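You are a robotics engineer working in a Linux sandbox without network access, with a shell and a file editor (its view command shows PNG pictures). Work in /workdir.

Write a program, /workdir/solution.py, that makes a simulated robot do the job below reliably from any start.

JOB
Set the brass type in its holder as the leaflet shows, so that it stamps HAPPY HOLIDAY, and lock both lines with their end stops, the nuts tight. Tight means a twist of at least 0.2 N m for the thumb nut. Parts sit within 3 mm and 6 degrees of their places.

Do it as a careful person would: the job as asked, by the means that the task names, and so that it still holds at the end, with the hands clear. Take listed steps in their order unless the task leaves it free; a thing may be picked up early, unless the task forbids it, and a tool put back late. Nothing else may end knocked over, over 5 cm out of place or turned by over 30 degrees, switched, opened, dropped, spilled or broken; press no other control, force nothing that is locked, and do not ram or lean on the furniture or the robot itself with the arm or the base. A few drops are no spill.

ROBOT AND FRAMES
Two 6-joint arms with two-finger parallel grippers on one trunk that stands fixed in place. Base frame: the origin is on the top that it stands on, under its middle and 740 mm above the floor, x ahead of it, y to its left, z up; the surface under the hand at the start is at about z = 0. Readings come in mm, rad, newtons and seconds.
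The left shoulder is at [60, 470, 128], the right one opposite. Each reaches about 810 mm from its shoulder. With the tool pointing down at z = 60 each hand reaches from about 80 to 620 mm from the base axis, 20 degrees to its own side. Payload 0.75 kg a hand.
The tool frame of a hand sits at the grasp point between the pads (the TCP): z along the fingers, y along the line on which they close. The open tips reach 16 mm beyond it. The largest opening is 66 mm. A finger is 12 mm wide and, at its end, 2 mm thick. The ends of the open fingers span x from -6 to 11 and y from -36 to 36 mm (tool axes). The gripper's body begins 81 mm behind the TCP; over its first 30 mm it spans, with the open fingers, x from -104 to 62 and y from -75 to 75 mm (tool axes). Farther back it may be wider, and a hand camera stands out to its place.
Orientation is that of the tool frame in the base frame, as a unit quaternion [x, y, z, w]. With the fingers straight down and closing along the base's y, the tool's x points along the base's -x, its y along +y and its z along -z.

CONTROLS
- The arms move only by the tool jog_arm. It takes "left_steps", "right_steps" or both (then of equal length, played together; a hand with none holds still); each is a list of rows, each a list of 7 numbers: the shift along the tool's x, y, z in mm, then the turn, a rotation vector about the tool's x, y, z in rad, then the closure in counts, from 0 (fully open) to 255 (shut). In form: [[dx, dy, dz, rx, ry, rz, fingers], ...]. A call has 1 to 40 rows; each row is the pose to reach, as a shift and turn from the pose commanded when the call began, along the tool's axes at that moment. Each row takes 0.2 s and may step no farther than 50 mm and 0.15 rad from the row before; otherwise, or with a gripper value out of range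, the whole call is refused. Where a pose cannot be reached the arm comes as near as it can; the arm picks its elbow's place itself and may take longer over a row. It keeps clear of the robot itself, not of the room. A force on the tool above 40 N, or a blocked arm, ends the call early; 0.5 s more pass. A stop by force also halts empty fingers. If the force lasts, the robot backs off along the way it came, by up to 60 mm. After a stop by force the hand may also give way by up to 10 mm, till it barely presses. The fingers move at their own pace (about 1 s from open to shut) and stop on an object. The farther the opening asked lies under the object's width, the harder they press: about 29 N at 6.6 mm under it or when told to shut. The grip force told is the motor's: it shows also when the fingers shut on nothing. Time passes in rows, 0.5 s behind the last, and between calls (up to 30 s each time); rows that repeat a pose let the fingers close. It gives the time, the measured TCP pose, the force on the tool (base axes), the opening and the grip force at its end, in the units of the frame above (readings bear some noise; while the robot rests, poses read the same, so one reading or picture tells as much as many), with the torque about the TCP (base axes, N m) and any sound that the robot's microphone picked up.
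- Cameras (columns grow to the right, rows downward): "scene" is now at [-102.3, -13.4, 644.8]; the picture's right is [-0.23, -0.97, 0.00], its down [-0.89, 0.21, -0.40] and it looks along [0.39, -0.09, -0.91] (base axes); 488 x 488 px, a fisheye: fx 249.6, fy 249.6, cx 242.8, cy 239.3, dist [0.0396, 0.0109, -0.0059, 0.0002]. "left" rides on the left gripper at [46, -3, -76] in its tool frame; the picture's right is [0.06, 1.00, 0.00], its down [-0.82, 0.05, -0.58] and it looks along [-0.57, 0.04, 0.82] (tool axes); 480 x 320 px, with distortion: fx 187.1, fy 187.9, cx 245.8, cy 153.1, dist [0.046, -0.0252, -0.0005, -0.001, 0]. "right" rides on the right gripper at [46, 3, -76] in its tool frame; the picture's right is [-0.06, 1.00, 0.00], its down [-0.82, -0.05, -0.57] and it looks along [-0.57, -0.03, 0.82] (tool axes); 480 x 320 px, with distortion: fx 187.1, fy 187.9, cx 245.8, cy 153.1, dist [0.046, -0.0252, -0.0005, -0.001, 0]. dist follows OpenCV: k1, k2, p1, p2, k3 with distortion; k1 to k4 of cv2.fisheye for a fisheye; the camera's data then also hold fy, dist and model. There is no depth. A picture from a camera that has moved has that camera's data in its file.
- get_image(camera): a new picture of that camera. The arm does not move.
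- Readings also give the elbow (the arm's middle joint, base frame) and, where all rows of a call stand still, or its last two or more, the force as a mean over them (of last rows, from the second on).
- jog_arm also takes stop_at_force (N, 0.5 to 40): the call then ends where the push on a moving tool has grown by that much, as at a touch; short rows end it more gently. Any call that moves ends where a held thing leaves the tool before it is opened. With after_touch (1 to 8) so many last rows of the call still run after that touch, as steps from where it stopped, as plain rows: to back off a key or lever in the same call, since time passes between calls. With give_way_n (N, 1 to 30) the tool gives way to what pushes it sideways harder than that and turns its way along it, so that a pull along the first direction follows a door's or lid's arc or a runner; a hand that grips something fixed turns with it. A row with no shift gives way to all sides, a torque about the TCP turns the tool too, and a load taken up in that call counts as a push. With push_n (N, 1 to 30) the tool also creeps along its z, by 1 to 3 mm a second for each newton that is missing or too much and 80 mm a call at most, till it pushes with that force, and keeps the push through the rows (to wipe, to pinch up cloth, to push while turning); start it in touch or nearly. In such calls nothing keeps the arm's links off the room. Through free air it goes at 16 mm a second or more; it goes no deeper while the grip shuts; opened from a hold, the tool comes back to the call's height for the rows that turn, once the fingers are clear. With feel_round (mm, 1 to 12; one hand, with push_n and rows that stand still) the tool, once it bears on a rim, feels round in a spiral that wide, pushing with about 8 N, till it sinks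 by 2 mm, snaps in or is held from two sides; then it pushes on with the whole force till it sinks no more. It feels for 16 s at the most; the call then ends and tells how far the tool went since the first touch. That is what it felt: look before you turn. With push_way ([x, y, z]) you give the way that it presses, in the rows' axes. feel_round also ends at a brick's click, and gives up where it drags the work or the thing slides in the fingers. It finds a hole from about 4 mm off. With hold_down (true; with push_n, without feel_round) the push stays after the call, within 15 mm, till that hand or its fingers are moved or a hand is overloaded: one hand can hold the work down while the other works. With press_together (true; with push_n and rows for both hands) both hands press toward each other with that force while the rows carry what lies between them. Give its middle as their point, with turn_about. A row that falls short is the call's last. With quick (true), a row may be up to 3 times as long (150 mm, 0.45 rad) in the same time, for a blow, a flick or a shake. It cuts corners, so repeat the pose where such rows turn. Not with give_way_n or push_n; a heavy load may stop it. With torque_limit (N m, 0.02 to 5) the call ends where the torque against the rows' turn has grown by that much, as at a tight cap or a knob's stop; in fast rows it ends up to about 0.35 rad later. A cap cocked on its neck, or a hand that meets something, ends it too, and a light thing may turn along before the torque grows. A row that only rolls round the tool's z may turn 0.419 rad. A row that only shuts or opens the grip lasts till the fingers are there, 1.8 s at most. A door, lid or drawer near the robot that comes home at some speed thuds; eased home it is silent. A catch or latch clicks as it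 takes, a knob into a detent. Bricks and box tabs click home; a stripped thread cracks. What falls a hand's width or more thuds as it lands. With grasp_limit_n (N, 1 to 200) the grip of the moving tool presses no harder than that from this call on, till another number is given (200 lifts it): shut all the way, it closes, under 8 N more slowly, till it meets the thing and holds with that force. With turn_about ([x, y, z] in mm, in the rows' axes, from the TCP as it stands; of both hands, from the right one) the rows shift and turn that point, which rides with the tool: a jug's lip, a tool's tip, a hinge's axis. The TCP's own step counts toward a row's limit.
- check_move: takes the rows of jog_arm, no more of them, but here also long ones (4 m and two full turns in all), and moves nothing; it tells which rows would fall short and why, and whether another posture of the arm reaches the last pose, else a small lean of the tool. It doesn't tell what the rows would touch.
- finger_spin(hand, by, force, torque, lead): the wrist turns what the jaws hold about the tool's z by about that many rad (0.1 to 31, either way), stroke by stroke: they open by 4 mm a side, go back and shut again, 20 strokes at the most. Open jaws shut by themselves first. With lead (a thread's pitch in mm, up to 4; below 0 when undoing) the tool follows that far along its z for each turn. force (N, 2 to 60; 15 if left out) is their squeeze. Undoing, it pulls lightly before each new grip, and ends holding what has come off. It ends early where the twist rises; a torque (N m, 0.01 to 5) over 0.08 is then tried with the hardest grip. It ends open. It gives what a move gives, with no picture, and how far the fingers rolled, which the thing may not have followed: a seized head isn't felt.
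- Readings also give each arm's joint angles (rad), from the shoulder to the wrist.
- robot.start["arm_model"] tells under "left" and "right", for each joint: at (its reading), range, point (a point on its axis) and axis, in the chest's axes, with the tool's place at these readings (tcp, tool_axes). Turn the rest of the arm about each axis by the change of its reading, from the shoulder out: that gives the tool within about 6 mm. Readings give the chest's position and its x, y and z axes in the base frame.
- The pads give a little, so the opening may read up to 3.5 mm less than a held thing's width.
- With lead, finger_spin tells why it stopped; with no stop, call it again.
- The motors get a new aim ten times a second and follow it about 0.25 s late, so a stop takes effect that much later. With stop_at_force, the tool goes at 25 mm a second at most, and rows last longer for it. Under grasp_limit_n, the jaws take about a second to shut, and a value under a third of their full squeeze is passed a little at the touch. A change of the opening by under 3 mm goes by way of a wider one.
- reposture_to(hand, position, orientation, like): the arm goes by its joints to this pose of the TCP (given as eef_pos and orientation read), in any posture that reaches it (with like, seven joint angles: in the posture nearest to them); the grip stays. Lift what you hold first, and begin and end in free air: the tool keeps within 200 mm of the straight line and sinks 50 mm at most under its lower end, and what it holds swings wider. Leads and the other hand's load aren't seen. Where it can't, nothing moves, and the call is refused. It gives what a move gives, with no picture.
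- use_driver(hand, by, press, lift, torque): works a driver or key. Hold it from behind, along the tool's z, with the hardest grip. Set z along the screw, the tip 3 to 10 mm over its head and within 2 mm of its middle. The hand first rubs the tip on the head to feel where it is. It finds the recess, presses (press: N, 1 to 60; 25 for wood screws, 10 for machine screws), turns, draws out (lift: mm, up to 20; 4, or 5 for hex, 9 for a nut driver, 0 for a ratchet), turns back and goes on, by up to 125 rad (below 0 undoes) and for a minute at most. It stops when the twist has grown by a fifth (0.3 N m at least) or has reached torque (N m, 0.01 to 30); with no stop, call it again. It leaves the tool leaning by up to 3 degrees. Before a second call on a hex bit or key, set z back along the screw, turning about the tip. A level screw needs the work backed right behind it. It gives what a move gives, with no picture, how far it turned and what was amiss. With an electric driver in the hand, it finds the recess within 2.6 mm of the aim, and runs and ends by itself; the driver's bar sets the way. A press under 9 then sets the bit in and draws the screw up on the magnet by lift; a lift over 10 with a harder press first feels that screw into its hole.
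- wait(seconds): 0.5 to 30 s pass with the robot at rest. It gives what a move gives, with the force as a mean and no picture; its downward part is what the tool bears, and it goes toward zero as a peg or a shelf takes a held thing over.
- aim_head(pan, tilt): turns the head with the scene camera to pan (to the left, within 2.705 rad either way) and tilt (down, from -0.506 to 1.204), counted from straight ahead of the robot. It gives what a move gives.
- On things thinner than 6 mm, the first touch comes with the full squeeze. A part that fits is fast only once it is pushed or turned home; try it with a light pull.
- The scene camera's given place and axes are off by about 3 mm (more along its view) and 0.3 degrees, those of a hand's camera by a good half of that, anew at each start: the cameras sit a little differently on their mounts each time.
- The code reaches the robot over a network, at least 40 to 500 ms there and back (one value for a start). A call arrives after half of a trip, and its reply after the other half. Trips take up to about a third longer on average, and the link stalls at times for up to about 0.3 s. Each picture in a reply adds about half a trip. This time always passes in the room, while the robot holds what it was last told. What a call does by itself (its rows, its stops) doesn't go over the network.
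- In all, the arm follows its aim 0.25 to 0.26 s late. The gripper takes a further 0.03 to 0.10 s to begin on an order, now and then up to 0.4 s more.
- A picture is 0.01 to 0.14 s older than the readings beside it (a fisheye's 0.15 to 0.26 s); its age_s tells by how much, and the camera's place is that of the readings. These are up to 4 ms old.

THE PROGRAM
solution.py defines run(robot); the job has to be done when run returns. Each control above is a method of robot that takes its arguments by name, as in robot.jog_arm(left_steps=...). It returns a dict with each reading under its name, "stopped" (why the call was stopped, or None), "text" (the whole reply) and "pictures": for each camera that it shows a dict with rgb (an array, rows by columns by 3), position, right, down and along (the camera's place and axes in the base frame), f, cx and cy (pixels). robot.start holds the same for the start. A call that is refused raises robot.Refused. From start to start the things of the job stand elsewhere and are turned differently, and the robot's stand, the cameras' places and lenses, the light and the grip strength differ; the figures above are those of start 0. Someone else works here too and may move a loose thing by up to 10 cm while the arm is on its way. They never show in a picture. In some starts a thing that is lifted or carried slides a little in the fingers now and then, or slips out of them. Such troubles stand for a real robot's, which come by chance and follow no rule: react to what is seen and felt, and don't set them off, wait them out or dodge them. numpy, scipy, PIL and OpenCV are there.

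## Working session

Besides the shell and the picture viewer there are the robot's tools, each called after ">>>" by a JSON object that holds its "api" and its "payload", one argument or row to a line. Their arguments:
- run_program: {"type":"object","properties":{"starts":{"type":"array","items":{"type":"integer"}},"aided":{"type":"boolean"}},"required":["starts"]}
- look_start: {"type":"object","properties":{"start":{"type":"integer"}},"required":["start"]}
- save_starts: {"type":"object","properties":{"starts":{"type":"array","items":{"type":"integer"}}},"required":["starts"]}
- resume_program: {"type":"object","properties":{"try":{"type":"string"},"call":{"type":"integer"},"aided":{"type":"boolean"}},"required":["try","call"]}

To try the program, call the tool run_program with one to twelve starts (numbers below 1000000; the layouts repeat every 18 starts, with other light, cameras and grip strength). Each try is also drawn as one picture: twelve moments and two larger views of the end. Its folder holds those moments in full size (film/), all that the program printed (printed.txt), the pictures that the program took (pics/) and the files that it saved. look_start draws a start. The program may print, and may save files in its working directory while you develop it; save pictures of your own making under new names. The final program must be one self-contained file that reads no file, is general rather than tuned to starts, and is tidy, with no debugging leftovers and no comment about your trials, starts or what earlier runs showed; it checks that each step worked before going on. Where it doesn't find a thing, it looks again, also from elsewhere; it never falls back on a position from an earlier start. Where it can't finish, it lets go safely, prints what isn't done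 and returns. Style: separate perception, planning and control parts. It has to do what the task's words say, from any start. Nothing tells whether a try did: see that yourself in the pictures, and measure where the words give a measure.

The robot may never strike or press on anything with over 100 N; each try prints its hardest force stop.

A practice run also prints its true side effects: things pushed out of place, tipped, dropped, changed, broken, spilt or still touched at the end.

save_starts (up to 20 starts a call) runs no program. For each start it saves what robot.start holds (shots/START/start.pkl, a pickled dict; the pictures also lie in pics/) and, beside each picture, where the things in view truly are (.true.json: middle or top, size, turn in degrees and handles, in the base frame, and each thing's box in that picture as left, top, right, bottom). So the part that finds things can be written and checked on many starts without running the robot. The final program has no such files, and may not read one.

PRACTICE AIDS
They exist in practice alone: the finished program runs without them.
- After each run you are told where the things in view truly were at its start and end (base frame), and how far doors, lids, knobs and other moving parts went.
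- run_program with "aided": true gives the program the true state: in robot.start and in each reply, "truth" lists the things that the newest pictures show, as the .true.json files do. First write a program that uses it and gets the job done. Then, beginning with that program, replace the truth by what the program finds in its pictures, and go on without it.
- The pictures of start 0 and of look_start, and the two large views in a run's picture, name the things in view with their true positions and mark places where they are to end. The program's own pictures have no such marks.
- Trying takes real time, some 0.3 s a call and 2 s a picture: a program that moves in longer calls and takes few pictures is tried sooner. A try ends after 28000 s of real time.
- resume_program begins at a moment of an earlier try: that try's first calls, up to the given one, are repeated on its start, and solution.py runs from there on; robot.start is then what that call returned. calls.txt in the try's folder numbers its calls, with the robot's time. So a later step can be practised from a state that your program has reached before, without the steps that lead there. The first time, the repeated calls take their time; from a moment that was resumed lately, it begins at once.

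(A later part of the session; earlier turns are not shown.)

```bash
cd /workdir; cat src/1_common.py src/6_arm.py
```

```text
"""Sets brass type in its holder to stamp HAPPY HOLIDAY and locks both lines.

Lengths are in mm, angles in rad, poses are 4 x 4 matrices in the base frame.
"""
import functools
import itertools
from collections import Counter, namedtuple
from dataclasses import dataclass, field

import cv2
import numpy as np
from scipy.optimize import minimize
from scipy.spatial.transform import Rotation

# =============================================================================
# The job and its things
# =============================================================================

# The holder's frame lies on the table, under the middle of the end bar's inner face. Its x
# runs along the channels toward that bar, its y away from the robot. Each line is given, as
# in the leaflet, from the bar on, with the y of its channel.
LINES = (("*HAPPY*", 25.0), ("HOLIDAY", -25.0))
PLATE_SIZE, PLATE_MIDDLE, PLATE_TOP = (242.0, 119.0), -79.0, 12.0
RAIL_LENGTH, RAIL_TOP = 130.0, 18.0
STUD_X, STUD_TOP = -146.4, 30.0
BOLT_X, BOLT_Y = (-188.5, 33.0), 48.5
TRAY_FLOOR, TRAY_RIM = 5.0, 11.0
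LEAFLET_WIDTH, LEAFLET_HEIGHT, LEAFLET_LEAN = 420.0, 258.0, np.radians(30)
LEAFLET_TO_WALL = 200.0  # at the least, from its foot
BYSTANDER_HEIGHT = 100.0
NUT_PITCH, NUT_TRAVEL = 1.0, 6.0
TWIST_WANTED, TWIST_ENOUGH = 0.35, 0.26  # N m, with a margin for the wrist's own friction

# A part's frame lies in the middle of its top, with z up. Parts are set with the holder's axes.
TYPE_WIDTH = {"*": 14, "A": 18, "D": 17, "E": 15, "H": 17, "I": 10, "L": 14, "N": 18, "O": 18,
              "P": 15, "Y": 16}
SIZE = {kind: (width, 22.0, 23.0) for kind, width in TYPE_WIDTH.items()}
SIZE.update(stop=(70.0, 21.0, 10.0), nut=(26.0, 26.0, 12.0), block=(24.0, 24.0, 23.0))
SAME_WHEN_TURNED = {"*", "H", "I", "N", "O", "stop"}
TWINS = {"*", "A", "H", "P", "Y", "stop", "nut"}
GLYPH_RELIEF = 3.0

SIDES = ("left", "right")
FINGERTIP, PINCH = 16.0, np.array([2.5, 0.0, 12.0])

# The head's post and the arms' bases as upright cylinders: x, y, top, radius.
ROBOT_BODY = ([(0, 0, 55, 52), (0, 0, 140, 36), (-15, 0, 700, 24), (-45, 0, 700, 24)]
              + [(x, y, top, radius) for y in (-470, 470)
                 for x, top, radius in ((60, 12, 105), (60, 175, 70), (-40, 80, 60))])


def rough_kind(kind):
    """From afar, type and nuts are all blocks of brass."""
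    return "stop" if kind == "stop" else "block"


def rot(axis, angle):
    c, s = np.cos(angle), np.sin(angle)
    return np.array({"x": [[1, 0, 0], [0, c, -s], [0, s, c]],
                     "y": [[c, 0, s], [0, 1, 0], [-s, 0, c]],
                     "z": [[c, -s, 0], [s, c, 0], [0, 0, 1]]}[axis], float)


def frame(position=(0, 0, 0), rotation=None):
    pose = np.eye(4)
    pose[:3, 3] = position
    if rotation is not None:
        pose[:3, :3] = rotation
    return pose


def level(x, y, z, yaw):
    return frame((x, y, z), rot("z", yaw))


def raised(pose, height):
    return frame((0, 0, height)) @ pose


def inverse(pose):
    return frame(-pose[:3, :3].T @ pose[:3, 3], pose[:3, :3].T)


def carry(pose, points):
    """The points of a frame, in the frame in which its pose is given."""
    return np.asarray(points, float) @ pose[:3, :3].T + pose[:3, 3]


def yaw_of(pose):
    return np.arctan2(pose[1, 0], pose[0, 0])


def wrap(angle, period=2 * np.pi):
    return (angle + period / 2) % period - period / 2


def turn_vector(rotation):
    return Rotation.from_matrix(rotation).as_rotvec()


def turn_matrix(vector):
    return Rotation.from_rotvec(vector).as_matrix()


def apart(a, b):
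    """The distance of two points, seen from above."""
    return np.hypot(a[0] - b[0], a[1] - b[1])


def from_arm_base(point):
    """How far a point is from the nearer arm's upright axis, and the direction away from that."""
    x, y = point[0] - 60, point[1] - np.copysign(470, point[1])
    return np.hypot(x, y), np.arctan2(y, x)


def is_beside_base(point):
    return from_arm_base(point)[0] < 170


def depth_within(pose, size, points):
    """How far points lie inside a rectangle, seen along its z."""
    return np.min(np.divide(size[:2], 2) - np.abs(carry(inverse(pose), points)[..., :2]), -1)


def box_corners(pose, size):
    return carry(pose, np.array(list(itertools.product((-.5, .5), (-.5, .5), (-1, 0)))) * size)


@functools.cache
def hand_outline(opening):
    """Points on the hand in the tool's frame, each with the room that it needs."""
    back, across, outer, sign = np.meshgrid((0, 3, 6, 10, 15, 21, 30, 45, 65), (0, 0.5, 1), (0, 1),
                                            (-1, 1))
    fingers = np.stack([-6 - 0.05 * back + across * (17 + 0.2 * back),
                        sign * (opening / 2 + outer * (3 + 0.42 * back)),
                        FINGERTIP - back, 0.5 + 0.05 * back], -1).reshape(-1, 4)
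    body = itertools.product(np.linspace(-104, 62, 7), np.linspace(-75, 75, 7), (-81, -111), [4])
    camera = itertools.product((63,), (-22, 0, 22), (-64, -110), [4])
    wrist = itertools.product((-50, 0, 50), (-40, 0, 40), (-150, -200, -235), [4])
    return np.vstack([fingers, *body, *camera, *wrist])


class Chain:
    """An arm's kinematics: waist, shoulder, elbow, forearm roll, wrist pitch and wrist roll."""

    JOINTS = [0, 1, 3, 4, 5, 6]

    def __init__(self, start, side):
        model = start["arm_model"][side]
        chest = np.round(start["chest position"])
        points = np.array(model["point"])[self.JOINTS] + chest
        tool = frame(model["tcp"] + chest, squared(np.transpose(model["tool_axes"])))
        roll_sign = np.sign(model["axis"][0][2])
        self.signs = np.array([roll_sign, 1, 1, roll_sign, 1, roll_sign])
        self.limits = np.sort(np.array(model["range"])[self.JOINTS] * self.signs[:, None]).T
        self.shoulder = points[1]
        self.upper = np.linalg.norm(points[2] - points[1])
        self.crank = np.arccos((points[2, 2] - points[1, 2]) / self.upper) - model["at"][1]
        self.fore = np.linalg.norm(points[4] - points[2])
        self.hand = np.linalg.norm(tool[:3, 3] - points[4])
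        self.mount = inverse(tool) @ picture_pose(start["pictures"][side])

    def links(self, q):
        """The tool's pose, and a point on each joint's axis with that axis."""
        waist = rot("z", q[0])
        fore = waist @ rot("y", q[1] + q[2])
        rolled = fore @ rot("z", q[3])
        tool = rolled @ rot("y", q[4]) @ rot("z", q[5])
        elbow = self.shoulder + self.upper * waist @ rot("y", q[1] + self.crank)[:, 2]
        wrist = elbow + self.fore * fore[:, 2]
        points = np.array([self.shoulder, self.shoulder, elbow, wrist, wrist, wrist])
        axes = np.array([waist[:, 2], waist[:, 1], waist[:, 1], fore[:, 2], rolled[:, 1],
                         tool[:, 2]])
        return frame(wrist + self.hand * tool[:, 2], tool), points, axes

    def pose(self, q):
        return self.links(q)[0]

    def jacobian(self, q, point=(0, 0, 0)):
        """How a point of the tool shifts and the tool turns with each joint."""
        tool, points, axes = self.links(q)
        return np.vstack([np.cross(axes, carry(tool, point) - points).T, axes.T])

    def joints(self, pose):
        """The posture with the elbow up that gives a pose; the arm is stretched beyond reach."""
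        x, y, z = pose[:3, 3] - self.hand * pose[:3, 2] - self.shoulder
        span = np.sqrt(x * x + y * y + z * z)
        cosine = (span ** 2 - self.upper ** 2 - self.fore ** 2) / (2 * self.upper * self.fore)
        bend = np.arccos(np.clip(cosine, -1, 1))
        lean = np.arccos(z / span) - np.arctan2(self.fore * np.sin(bend),
                                                self.upper + self.fore * np.cos(bend))
        waist = np.arctan2(y, x)
        w = (rot("z", waist) @ rot("y", lean + bend)).T @ pose[:3, :3]
        return np.array([waist, lean - self.crank, bend + self.crank, np.arctan2(w[1, 2], w[0, 2]),
                         np.arccos(np.clip(w[2, 2], -1, 1)), np.arctan2(w[2, 1], -w[2, 0])])

    def at_ease(self, q, lenient=False):
        """Whether a posture keeps off the joints' limits and off a straight elbow or wrist."""
        spare = 0.04 if lenient else 0.11
        return bool(np.all(q > self.limits[0] + spare) and np.all(q < self.limits[1] - spare)
                    and q[2] > self.crank + 0.13 + 1.8 * spare and q[4] > 0.24 + spare
                    and abs(q[3]) < 1.41 - spare)


def squared(axes):
    """The rotation nearest to three rounded axes."""
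    u, _, v = np.linalg.svd(axes)
    return u @ v


def picture_pose(picture):
    axes = np.transpose([picture["right"], picture["down"], picture["along"]])
    return frame(picture["position"], squared(axes))
# =============================================================================
# Control: one arm
# =============================================================================

MOST_LEAD = 5.0  # how much nearer to the arm's base than the hand its command may lie


class Mishap(Exception):
    """A step did not work."""


class Arm:
    """Takes a hand to true poses, making up for the arm's reading errors, sag and friction."""

    def __init__(self, robot, side, atlas):
        self.robot, self.side, self.atlas = robot, side, atlas
        self.chain = atlas.chains[side]
        self.closure = 0
        self.joints = self.opening = self.time = self.command = None
        self.command_known = False
        self._note(robot.start)
        self.lose_command()

    def _note(self, reply):
        joints = np.array(reply[f"{self.side}_joint angles"])[Chain.JOINTS] * self.chain.signs
        rest = reply[f"{self.side}_eef_pos"] - self.chain.pose(joints)[:3, 3]
        self.joints = joints + np.linalg.pinv(self.chain.jacobian(joints)[:3]) @ rest
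        self.opening, self.time = reply[f"{self.side}_opening"], reply["time_s"]

    @property
    def pose(self):
        return self.chain.pose(self.joints + self.atlas.offsets(self.side))

    @property
    def wrist_roll(self):
        return self.joints[5] + self.atlas.offsets(self.side)[5]

    def _aim(self, joints, way=np.zeros(6, int)):
        """The command that takes each joint to a reading from below (1) or above (-1)."""
        reach = apart(self.chain.links(joints)[1][3], self.chain.shoulder)
        forward = np.radians([0.25, -0.12, 0.3, 0.42, 0.4, 0.28])
        backward = np.radians([-0.25, -0.004 * reach, -1.1, -0.42, -0.55, -0.28])
        lead = (forward + backward) / 2 + 0.45 * way * (forward - backward)
        return joints + lead

    def lose_command(self):
        """After a call that ended by itself, the command can only be guessed."""
        self.command, self.command_known = self.chain.pose(self._aim(self.joints)), False

    def pin_command(self):
        """Sets a guessed command anew where the hand is. This needs free air."""
        if self.command_known:
            return
        aim = self._aim(self.joints)
        pose = self.chain.pose(aim)
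        try:
            self._note(self.robot.reposture_to(
                hand=self.side, position=pose[:3, 3].tolist(),
                orientation=Rotation.from_matrix(pose[:3, :3]).as_quat().tolist(),
                like=np.insert(aim * self.chain.signs, 2, 0).tolist()))
        except self.robot.Refused:
            return
        self.command, self.command_known = pose, True

    def _rows(self, commands):
        steps = [inverse(self.command) @ pose for pose in commands]
        return [[*step[:3, 3].tolist(), *turn_vector(step[:3, :3]).tolist(), self.closure]
                for step in steps]

    def can_follow(self, *paths):
        """Asks the robot whether it gets along paths that pass its body without meeting itself."""
        poses = [pose for path in paths for pose in path[::-(len(path) // 18 + 1)][::-1]]
        if all(pose[2, 3] > 200 or min(apart(pose[:3, 3], body) for body in
                                       ((0, 0), self.chain.shoulder)) > 260 for pose in poses):
            return True
        offsets = self.atlas.offsets(self.side)
        poses = [frame(rot("z", from_arm_base(pose[:3, 3])[1]) @ (-MOST_LEAD, 0, 0)) @ pose
                 if pose[2, 3] < 200 and from_arm_base(pose[:3, 3])[0] < 260 else pose
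                 for pose in poses]
        rows = self._rows([self.chain.pose(self.chain.joints(pose) - offsets) for pose in poses])
        last = np.zeros(3)
        for row in rows:
            turn = np.array(row[3:6])
            other_way_round = turn * (1 - 2 * np.pi / max(np.linalg.norm(turn), 1e-9))
            last = min(turn, other_way_round, key=lambda turn: np.linalg.norm(turn - last))
            row[3:6] = last.tolist()
        rows = list(itertools.takewhile(lambda row: np.linalg.norm(row[3:6]) < 5.3, rows))
        return "fall short" not in self.robot.check_move(**{f"{self.side}_steps": rows})["text"]

    def _play(self, commands):
        while commands:
            rows = list(itertools.takewhile(lambda row: np.linalg.norm(row[3:6]) < 2.6,
                                            self._rows(commands[:40])))
            reply = self.robot.jog_arm(**{f"{self.side}_steps": rows})
            self._note(reply)
            if reply["stopped"] or "approached as far as" in reply["text"]:
                self.lose_command()
                raise Mishap(f"the {self.side} arm stopped: {reply['stopped'] or 'out of reach'}")
            self.command, commands = commands[len(rows) - 1], commands[len(rows):]

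    def _drive(self, postures, extra_lead=np.zeros((3, 6))):
        """Goes through postures, and ends in ever shorter steps so as not to overshoot."""
        steps = np.diff([self.joints, *postures], axis=0)
        ways = np.sign(steps).astype(int) * (np.abs(steps) > 3e-4)
        aims = [self._aim(joints, way) + extra_lead[way, np.arange(6)]
                for joints, way in zip(postures, ways)]
        halvings = int(np.clip(np.log2(np.abs(steps[-1]).max() / 8e-4 + 1), 1, 5))
        aims[-1:-1] = [aims[-1] - steps[-1] / 2 ** count for count in range(1, halvings + 1)]
        aims += [aims[-1], self._aim(postures[-1])]
        commands = [self.command]
        for aim in aims:
            commands += straight(commands[-1], self.chain.pose(aim), 45)
        self._play(commands[1:])
        return ways[-1]

    def follow(self, path):
        offsets = self.atlas.offsets(self.side)
        self._drive([self.chain.joints(pose) - offsets for pose in path])

    def go(self, goal, step=12.0):
        self.follow(straight(self.pose, goal, step))

    def miss(self, goal, point=PINCH):
        """How far a point of the tool is from where a goal has it."""
        return carry(goal, point) - carry(self.pose, point)

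    def settle(self, goal, point=PINCH, tolerance=0.35):
        """Brings a point of the tool to its place. Small errors are left to shoulder and wrist."""
        extra_lead = np.zeros((3, 6))
        for _ in range(6):
            miss, twist = self.miss(goal, point), turn_vector(goal[:3, :3] @ self.pose[:3, :3].T)
            if (np.hypot(*miss[:2]) < tolerance and abs(miss[2]) < tolerance + 0.5
                    and abs(twist[2]) < 0.015 and np.hypot(*twist[:2]) < 0.025):
                return
            before = self.joints
            true_joints = before + self.atlas.offsets(self.side)
            change = self.chain.joints(goal) - true_joints
            if np.linalg.norm(miss) < 3 and np.hypot(*twist[:2]) < 0.02:
                slopes = self.chain.jacobian(true_joints, point)[[0, 1, 2, 5]]
                change = np.zeros(6)
                if abs(miss[2]) > tolerance + 0.3:
                    change[1] = miss[2] / slopes[2, 1]
                rest = np.r_[miss, twist[2]] - slopes @ change
                change[3:] = np.linalg.solve(slopes[[0, 1, 3], 3:], rest[[0, 1, 3]])
            way = self._drive([before + change], extra_lead=extra_lead)
            short = np.clip(before + change - self.joints, -0.004, 0.004) * np.abs(way)
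            extra_lead[way, np.arange(6)] += 0.6 * short

    def rise(self):
        """Goes straight up to where the hand may travel."""
        if self.pose[2, 3] < TRAVEL_HEIGHT - 5:
            self.go(aloft(self.pose))
        self.pin_command()

    def relax(self):
        """Takes the strain out of the arm where it stands."""
        self._drive([self.joints])

    def set_fingers(self, opening):
        closure = round(255 * (1 - np.clip(opening / WIDE_OPEN, 0, 1)))
        if closure != self.closure:
            self.closure = closure
            self._play([self.command] * 2)

    def roll(self, angle, step=0.4, **limit):
        """Rolls the hand about its axis. Gives the twist that it meets, or None if stopped."""
        count = int(abs(angle) / step) + 1
        rows = [[0, 0, 0, 0, 0, float(angle * min(row / count, 1)), self.closure]
                for row in range(1, count + 3)]
        reply = self.robot.jog_arm(**{f"{self.side}_steps": rows}, **limit)
        self._note(reply)
        if reply["stopped"]:
            self.lose_command()
            return None
        self.command = self.command @ level(0, 0, 0, angle)
        return -np.dot(reply[f"{self.side}_ft_torque"], self.pose[:3, 2])

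    def picture(self):
        data = self.robot.get_image(camera=self.side)["pictures"][self.side]
        picture = HandPicture(data, self.side, self.chain, self.opening)
        self.joints = picture.joints
        self.atlas.correct(picture)
        return picture
```

```bash
cd /workdir; cat src/4_atlas.py src/3_table.py
```

```text
# =============================================================================
# Perception: where everything is, and where the arms truly are
# =============================================================================

@dataclass(eq=False)
class Part:
    """A thing that rests level: x, y, the height of its top, and its yaw."""
    kind: str
    state: np.ndarray
    size: tuple = None
    posture: str = "standing"
    prior: np.ndarray = None
    doubt: np.ndarray = None
    views: list = field(default_factory=list)

    def __post_init__(self):
        self.state = np.array(self.state, float)
        self.size = self.size or SIZE.get(self.kind)

    @classmethod
    def at(cls, kind, pose, **more):
        return cls(kind, [*pose[:3, 3], yaw_of(pose)], **more)

    @property
    def pose(self):
        return level(*self.state)


SURE_RANGE = 190.0  # from farther off, a calibrated camera does not name new parts

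Sighting = namedtuple("Sighting", "side joints mark place seen weights")


class Atlas:
    """Fits the things' poses and the arms' reading errors to all that the hands' cameras saw.

    An arm's errors are the offsets of its six joints and the shift and turn of its camera.
    """

    ERROR_DOUBT = np.r_[np.radians([1, 1, 1, 3, 3, 3]), [1.3] * 3, np.radians([0.2] * 3)]

    def __init__(self, chains):
        self.chains = chains
        self.reader = GlyphReader()
        self.clear()

    def clear(self):
        self.errors = {side: np.zeros(12) for side in SIDES}
        self.table = self.holder = self.leaflet = None
        self.hints = []
        self.parts = []
        self.seated = {}
        self.marks = []
        self.sightings = []
        self.covariance = np.diag(np.tile(self.ERROR_DOUBT, 2) ** 2)

    def offsets(self, side):
        return self.errors[side][:6]

    def take_table(self, table):
        """Takes in a view from the head: forgets parts that are gone, and notes unknown things."""
        self.table = table
        if table.leaflet is not None:
            self.leaflet = table.leaflet
        if self.holder is None:
            self.holder = Part.at("holder", table.holder)
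            self._add_mark(self.holder, (6, 6, 0.1, 0.03))
        self.parts = [part for part in self.parts if part.posture == "standing" and any(
            apart(part.state, pose[:3, 3]) < 22 for _, pose in table.things)]
        self.hints = []
        for kind, pose in table.things:
            if not self.is_seated(pose[:3, 3], 10):
                self.expect(kind, pose)

    def is_seated(self, point, margin=3.0):
        return any(depth_within(part.pose, part.size, point) > -margin
                   for part in self.seated.values())

    def on_holder(self, point, margin=0.0):
        plate = self.holder.pose @ frame((PLATE_MIDDLE, 0, 0))
        return bool(depth_within(plate, PLATE_SIZE, point[:3]) > -margin)

    def known(self):
        return self.parts + list(self.seated.values())

    def is_printed(self, pose):
        """Whether something seen is only a picture in the leaflet."""
        x, y, _ = carry(inverse(self.leaflet), pose[:3, 3])
        return x > 5 and abs(y) < LEAFLET_WIDTH / 2 + 5

    def unexplained(self):
        """The things in the head's view for which no part is known."""
        hints, parts = list(self.hints), list(self.parts)
        for hint, part in sorted(itertools.product(hints, parts),
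                                 key=lambda pair: apart(pair[0].state, pair[1].state)):
            if hint in hints and part in parts and apart(hint.state, part.state) < 24:
                hints.remove(hint)
                parts.remove(part)
        return hints

    def forget(self, part):
        self.parts = [other for other in self.parts if other is not part]
        hint = min(self.hints, key=lambda hint: apart(hint.state, part.state), default=None)
        if hint and apart(hint.state, part.state) < 24:
            self.hints.remove(hint)

    def doubt(self, part):
        """A part was not seen where it should be; its place is worth another look."""
        if part in self.parts:
            self.forget(part)
            self.expect(part.kind, part.pose)

    def expect(self, kind, pose):
        """Notes that something should show near a pose."""
        kind = rough_kind(kind)
        top = self.ground(pose[:3, 3])[0] + SIZE[kind][2]
        self.hints.append(Part(kind, [*pose[:2, 3], top, yaw_of(pose)]))

    def ground(self, point):
        """The height of what lies under a point, and its doubt."""
        if self.on_holder(point):
            return (PLATE_TOP + RAIL_TOP) / 2, 3.0
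        inside = max((depth_within(*tray, point[:3]) for tray in self.table.trays), default=-np.inf)
        if -12 < inside < 18:
            return TRAY_FLOOR / 2, 3.0
        return TRAY_FLOOR * (inside > 0), 0.3

    def camera_pose(self, side, joints):
        errors, chain = self.errors[side], self.chains[side]
        return (chain.pose(joints + errors[:6]) @ frame(errors[6:9]) @ chain.mount
                @ frame(rotation=turn_matrix(errors[9:])))

    def correct(self, picture):
        picture.pose = self.camera_pose(picture.side, picture.joints)

    def absorb(self, picture):
        """Takes in a hand camera's picture, and returns the loose parts that it shows."""
        self.correct(picture)
        glyphs = [match for match in self.reader.read(picture)
                  if not self.is_seated(match.pose[:3, 3]) and not self.is_printed(match.pose)]
        seen = self._enter(picture, glyphs)
        hardware = []
        for thing in [part for part in self.parts if part in self.marks] + self.unexplained():
            kind = {"block": "nut"}.get(thing.kind, thing.kind)
            pose = level(*thing.state[:2], self.ground(thing.state)[0] + SIZE[kind][2],
                         thing.state[3])
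            if (kind in ("nut", "stop") and picture.range_to(pose[:3, 3]) < 200
                    and picture.shows(pose[None, :3, 3])):
                match = (find_nut(picture, pose, 15) if kind == "nut" else
                         find_stop(picture, pose, 15, self.on_holder(thing.state)))
                if match and not self.is_seated(match.pose[:3, 3]) and all(
                        apart(match.pose[:3, 3], other.pose[:3, 3]) > 15
                        for other in hardware + glyphs):
                    hardware.append(match)
        seen += self._enter(picture, hardware)
        self.parts = [part for part in self.parts
                      if part.posture == "lying" or not self.is_seated(part.state[:3], 0)]
        self.absorb_words(picture)
        return seen

    def _enter(self, picture, matches):
        """Ties each match to the part that it fits, or to a new part."""
        seen, matches = [], [(match, self._sighting(picture, match)) for match in matches]
        for match, sighting in sorted(matches, key=lambda pair: sum(
                part.kind == pair[0].kind for part in self.parts)):
            known = [(self._surprise(sighting._replace(mark=part)), index, part)
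                     for index, part in enumerate(self.parts)
                     if part.kind == match.kind and part in self.marks and part not in seen]
            if known and min(known)[0] < 5.0:
                part = min(known)[2]
                if part.kind in TWINS and self._spread(sighting._replace(mark=part)) > 9:
                    continue
            elif picture.range_to(match.pose[:3, 3]) > SURE_RANGE and self.words_seen(picture.side):
                continue
            else:
                part = Part.at(match.kind, self.camera_pose(picture.side, picture.joints)
                               @ sighting.seen)
                self.parts = [other for other in self.parts
                              if other in seen or apart(other.state, part.state) > 16] + [part]
                self._add_mark(part, (100, 100, 3, 1))
            self.sightings.append(sighting._replace(mark=part))
            seen.append(part)
            if known and self._spread(sighting._replace(mark=part)) > 3:
                self._solve()
        if matches:
            self._solve()
            self.correct(picture)
        return seen

    def absorb_words(self, picture):
        middle = np.array([-RAIL_LENGTH / 2, 0, RAIL_TOP])
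        probe = self._sighting(picture, Match("holder", self.holder.pose @ frame(middle), 1))
        reach = np.clip(4 * self._spread(probe._replace(mark=self.holder, place=middle)), 2.5, 25)
        words = find_words(picture, self.holder.pose, round(reach * 2) / 2)
        self.sightings += [self._sighting(picture, match)._replace(mark=self.holder, place=place)
                           for place, match in words]
        if words:
            self._solve()
            self.correct(picture)

    def words_seen(self, side):
        return sum(each.mark is self.holder and each.side == side for each in self.sightings)

    def _add_mark(self, part, doubt):
        part.prior, part.doubt = part.state.copy(), np.array(doubt, float)
        self.marks.append(part)
        self.covariance = np.pad(self.covariance, (0, 4))
        self.covariance[-4:, -4:] = np.diag(part.doubt ** 2)

    @staticmethod
    def _sighting(picture, match):
        """A match in the camera's frame, weighted across the ray, along it and in yaw."""
        seen = inverse(picture.pose) @ match.pose
        distance = np.linalg.norm(seen[:3, 3])
        ray = seen[:3, 3] / distance
        across = np.cross((0, 1, 0), ray)
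        across /= np.linalg.norm(across)
        sideways = np.hypot(0.3 * distance / picture.focal[0], 0.15)
        is_type = match.kind in TYPE_WIDTH
        weights = np.zeros((4, 4))
        weights[:3, :3] = [across / sideways, np.cross(ray, across) / sideways,
                           ray * is_type / (0.025 * distance)]
        if is_type or match.kind == "stop":
            weights[3, 3] = 1 / np.radians(5 if match.kind == "O" else 1.5)
        return Sighting(picture.side, picture.joints, None, np.zeros(3), seen, weights)

    def _linearised(self, sighting):
        """A sighting's weighted misfit, its slopes, and the unknowns that these belong to."""
        side, mark = sighting.side, sighting.mark
        tool, points, axes = self.chains[side].links(sighting.joints + self.offsets(side))
        camera = self.camera_pose(side, sighting.joints)
        place = carry(mark.pose, sighting.place)
        x, y, z = local = carry(inverse(camera), place)
        lever = place - mark.state[:3]
        to_camera = camera[:3, :3].T
        slopes = np.zeros((4, 16))
        slopes[:3, :6] = -to_camera @ np.cross(axes, place - points).T
        slopes[:3, 6:9] = -to_camera @ tool[:3, :3]
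        slopes[:3, 9:12] = [[0, -z, y], [z, 0, -x], [-y, x, 0]]
        slopes[:3, 12:15] = to_camera
        slopes[:3, 15] = to_camera @ (-lever[1], lever[0], 0)
        slopes[3, :6], slopes[3, 9:12], slopes[3, 15] = -axes[:, 2], -camera[2, :3], 1
        period = np.pi if mark.kind in SAME_WHEN_TURNED else 2 * np.pi
        misfit = np.r_[local - sighting.seen[:3, 3],
                       wrap(mark.state[3] - yaw_of(camera @ sighting.seen), period)]
        unknowns = np.r_[12 * SIDES.index(side) + np.arange(12),
                         24 + 4 * self.marks.index(mark) + np.arange(4)]
        return sighting.weights @ misfit, sighting.weights @ slopes, unknowns

    def _surprise(self, sighting):
        """How many standard deviations a sighting lies from what was expected."""
        misfit, slopes, unknowns = self._linearised(sighting)
        expected = slopes @ self.covariance[np.ix_(unknowns, unknowns)] @ slopes.T + 2 * np.eye(4)
        return np.sqrt(misfit @ np.linalg.solve(expected, misfit))

    def _spread(self, sighting):
        """How far from its expected place a mark may show, as a standard deviation."""
        _, slopes, unknowns = self._linearised(sighting)
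        slopes = slopes[:2] / np.linalg.norm(sighting.weights[0])
        return np.sqrt(np.trace(slopes @ self.covariance[np.ix_(unknowns, unknowns)] @ slopes.T))

    def _solve(self):
        for part in self.parts:
            if part in self.marks:
                height, part.doubt[2] = self.ground(part.state)
                part.prior[2] = height + part.size[2]
        doubt = np.concatenate([self.ERROR_DOUBT] * 2 + [mark.doubt for mark in self.marks])
        prior = np.concatenate([np.zeros(24)] + [mark.prior for mark in self.marks])
        for iteration in range(8):
            state = np.concatenate([*self.errors.values()] + [mark.state for mark in self.marks])
            normal, gradient = np.diag(doubt ** -2), (state - prior) / doubt ** 2
            for index, sighting in enumerate(self.sightings):
                misfit, slopes, unknowns = self._linearised(sighting)
                fresh = iteration == 0 and index >= len(self.sightings) - 12
                weight = 1.0 if fresh else 1 / (1 + misfit @ misfit / 16)
                normal[np.ix_(unknowns, unknowns)] += weight * slopes.T @ slopes
                gradient[unknowns] += weight * slopes.T @ misfit
            self.covariance = np.linalg.inv(normal)
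            step = -self.covariance @ gradient
            state += step
            self.errors = dict(zip(SIDES, state[:24].reshape(2, 12)))
            for mark, values in zip(self.marks, state[24:].reshape(-1, 4)):
                mark.state = values
            if np.abs(step[:24] / doubt[:24]).max() < 0.05 and np.abs(step[24:]).max() < 3:
                break
# =============================================================================
# Perception: the whole table, from the head's camera
# =============================================================================

class TableView:
    """What the head's camera shows, drawn as a map: holder, trays, leaflet and loose things."""

    CELL, HEIGHT = 2.0, 9.0
    MIDDLE, HALF = (300.0, 0.0), (500.0, 800.0)

    def __init__(self, picture):
        self.points = grid(*self.HALF, self.CELL) + (*self.MIDDLE, self.HEIGHT)
        rgb = picture.read(picture.rgb, self.points)
        near = np.hypot(self.points[..., 0] - 250, self.points[..., 1]) < 400
        rgb *= TABLE_COLOUR / np.median(rgb[near & (rgb[..., 1] > 1.2 * rgb[..., 0])], 0)
        red, green, blue = np.moveaxis(np.log(rgb), -1, 0)
        self.light = green - np.log(TABLE_COLOUR[1])
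        self.yellow = cv2.GaussianBlur((red + green) / 2 - blue, (0, 0), 1.5)
        self.bare = (red - green < -0.3) & (self.yellow < 0.2)
        self.grey = (red - green > -0.3) & (self.yellow < 0.2)
        self.holder = self._holder()
        wood = opened(self.yellow > 0.22, 33)
        self.trays = [(raised(pose, -self.HEIGHT), size)
                      for pose, size in rectangles(self.points, wood)
                      if 170 < size[0] < 240 and 105 < size[1] < 160]
        self.on_holder = self._cells([] if self.holder is None else
                                     [(self.holder @ frame((PLATE_MIDDLE, 0, 0)), PLATE_SIZE)], 4)
        self.on_trays = self._cells(self.trays, 2)
        self.clutter = opened(~(self.bare | self.on_holder | self.on_trays), 27)
        self.leaflet = self._leaflet(picture.pose[:3, 3])
        self.bystanders = [(pose, size) for pose, size in rectangles(self.points, self.clutter)
                           if size[0] < 280 and pose[0, 3] > 400]
        ground = cv2.blur(np.float32(self.bare | self.on_holder | self.on_trays), (41, 41))
        self.on_table = (ground > 0.45) & ~grown(self.clutter, 7)
        for x, y, _, radius in ROBOT_BODY:
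            self.on_table &= np.hypot(self.points[..., 0] - x, self.points[..., 1] - y) > radius - 8
        self.things = [(kind, pose) for kind, pose in self._brass() + self._stops()
                       if self.in_reach(pose[:3, 3])]

    @staticmethod
    def in_reach(point):
        """Whether a hand gets there. Beside and behind the arms' bases it does not."""
        x, y = point[0], abs(point[1])
        widest = 380 if x < 0 else 470 if x < 185 else 680
        return x > -150 and y < widest and 100 < from_arm_base(point)[0] < 720

    def _cells(self, outlines, margin):
        cells = np.zeros(self.light.shape, bool)
        for pose, size in outlines:
            cells |= depth_within(pose, size, self.points) > -margin
        return cells

    def _holder(self):
        plate = ~self.bare & (self.yellow < 0.2) & (self.light > -0.75)
        for pose, size in rectangles(self.points, opened(closed(plate, 19) & ~self.bare, 31)):
            if np.all(np.abs(size - PLATE_SIZE) < 22):
                yaw = wrap(yaw_of(pose) + np.pi / 2, np.pi) - np.pi / 2
                return level(*pose[:2, 3], 0, yaw) @ frame((-PLATE_MIDDLE, 0, 0))
        return None

    def _leaflet(self, eye):
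        """The middle of the leaflet's foot, with x pointing into it."""
        white = self.grey & (self.light > 0.1) & (self.points[..., 0] > 200)
        cells = max(regions(self.clutter), key=lambda cells: white[cells[:, 1], cells[:, 0]].sum())
        rows = np.unique(cells[:, 1])
        front = self.points[rows, [cells[cells[:, 1] == row, 0].min() for row in rows]]
        x, y = (eye + (front - eye) * eye[2] / (eye[2] - self.HEIGHT))[:, :2].T
        lines = [np.polyfit(y[[first, first + 60]], x[[first, first + 60]], 1)
                 for first in range(0, len(y) - 60, 5)]
        foot = max((np.abs(np.polyval(line, y) - x) < 5 for line in lines), key=np.sum, default=[])
        if np.sum(foot) * self.CELL < 0.6 * LEAFLET_WIDTH:
            return None
        line = np.polyfit(y[foot], x[foot], 1)
        middle = (y[foot].min() + y[foot].max()) / 2
        return level(np.polyval(line, middle), middle, 0, -np.arctan(line[0]))

    def _brass(self):
        """Blocks of brass: type or nuts, which a hand's camera has yet to tell apart."""
        wood = np.median(self.yellow[self.on_trays]) if self.trays else 0
        excess = np.maximum(self.yellow - np.where(self.on_trays, wood, 0.05), 0)
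        excess = cv2.GaussianBlur(np.float32(excess), (0, 0), 2.5)
        peaks = (excess > 0.12) & (excess >= cv2.dilate(excess, disc(17))) & self.on_table
        return [("block", frame((*point[:2], 0))) for point in self.points[peaks]]

    def _stops(self):
        """Dark bars. One that stands on its edge mirrors the table and is not grey."""
        found = []
        for tint, limit in ((self.grey, -0.55), (self.grey, -0.4), (self.grey, -0.25),
                            (self.yellow < 0.2, -0.75), (self.yellow < 0.2, -0.4)):
            dark = tint & (self.light < np.where(self.on_holder, -0.6, limit))
            dark = opened(closed(dark & self.on_table, 5), 5 if tint is not self.grey else 7)
            for pose, size in rectangles(self.points, dark):
                if (56 < size[0] < 90 and 10 < size[1] < 40
                        and all(apart(pose[:3, 3], other[:3, 3]) > 20 for other in found)):
                    found.append(pose)
        return [("stop", pose) for pose in found]

    def bare_spots(self, radius):
        """Points of the table, well away from its edges, with nothing on it within a radius."""
        room = cv2.distanceTransform(np.uint8(~opened(~self.bare, 5)), cv2.DIST_L2, 5) * self.CELL
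        spots = self.points[::10, ::10, :2][room[::10, ::10] > radius]
        return spots[np.all(np.abs(spots - (270, 0)) < (250, 450), axis=1)]
```

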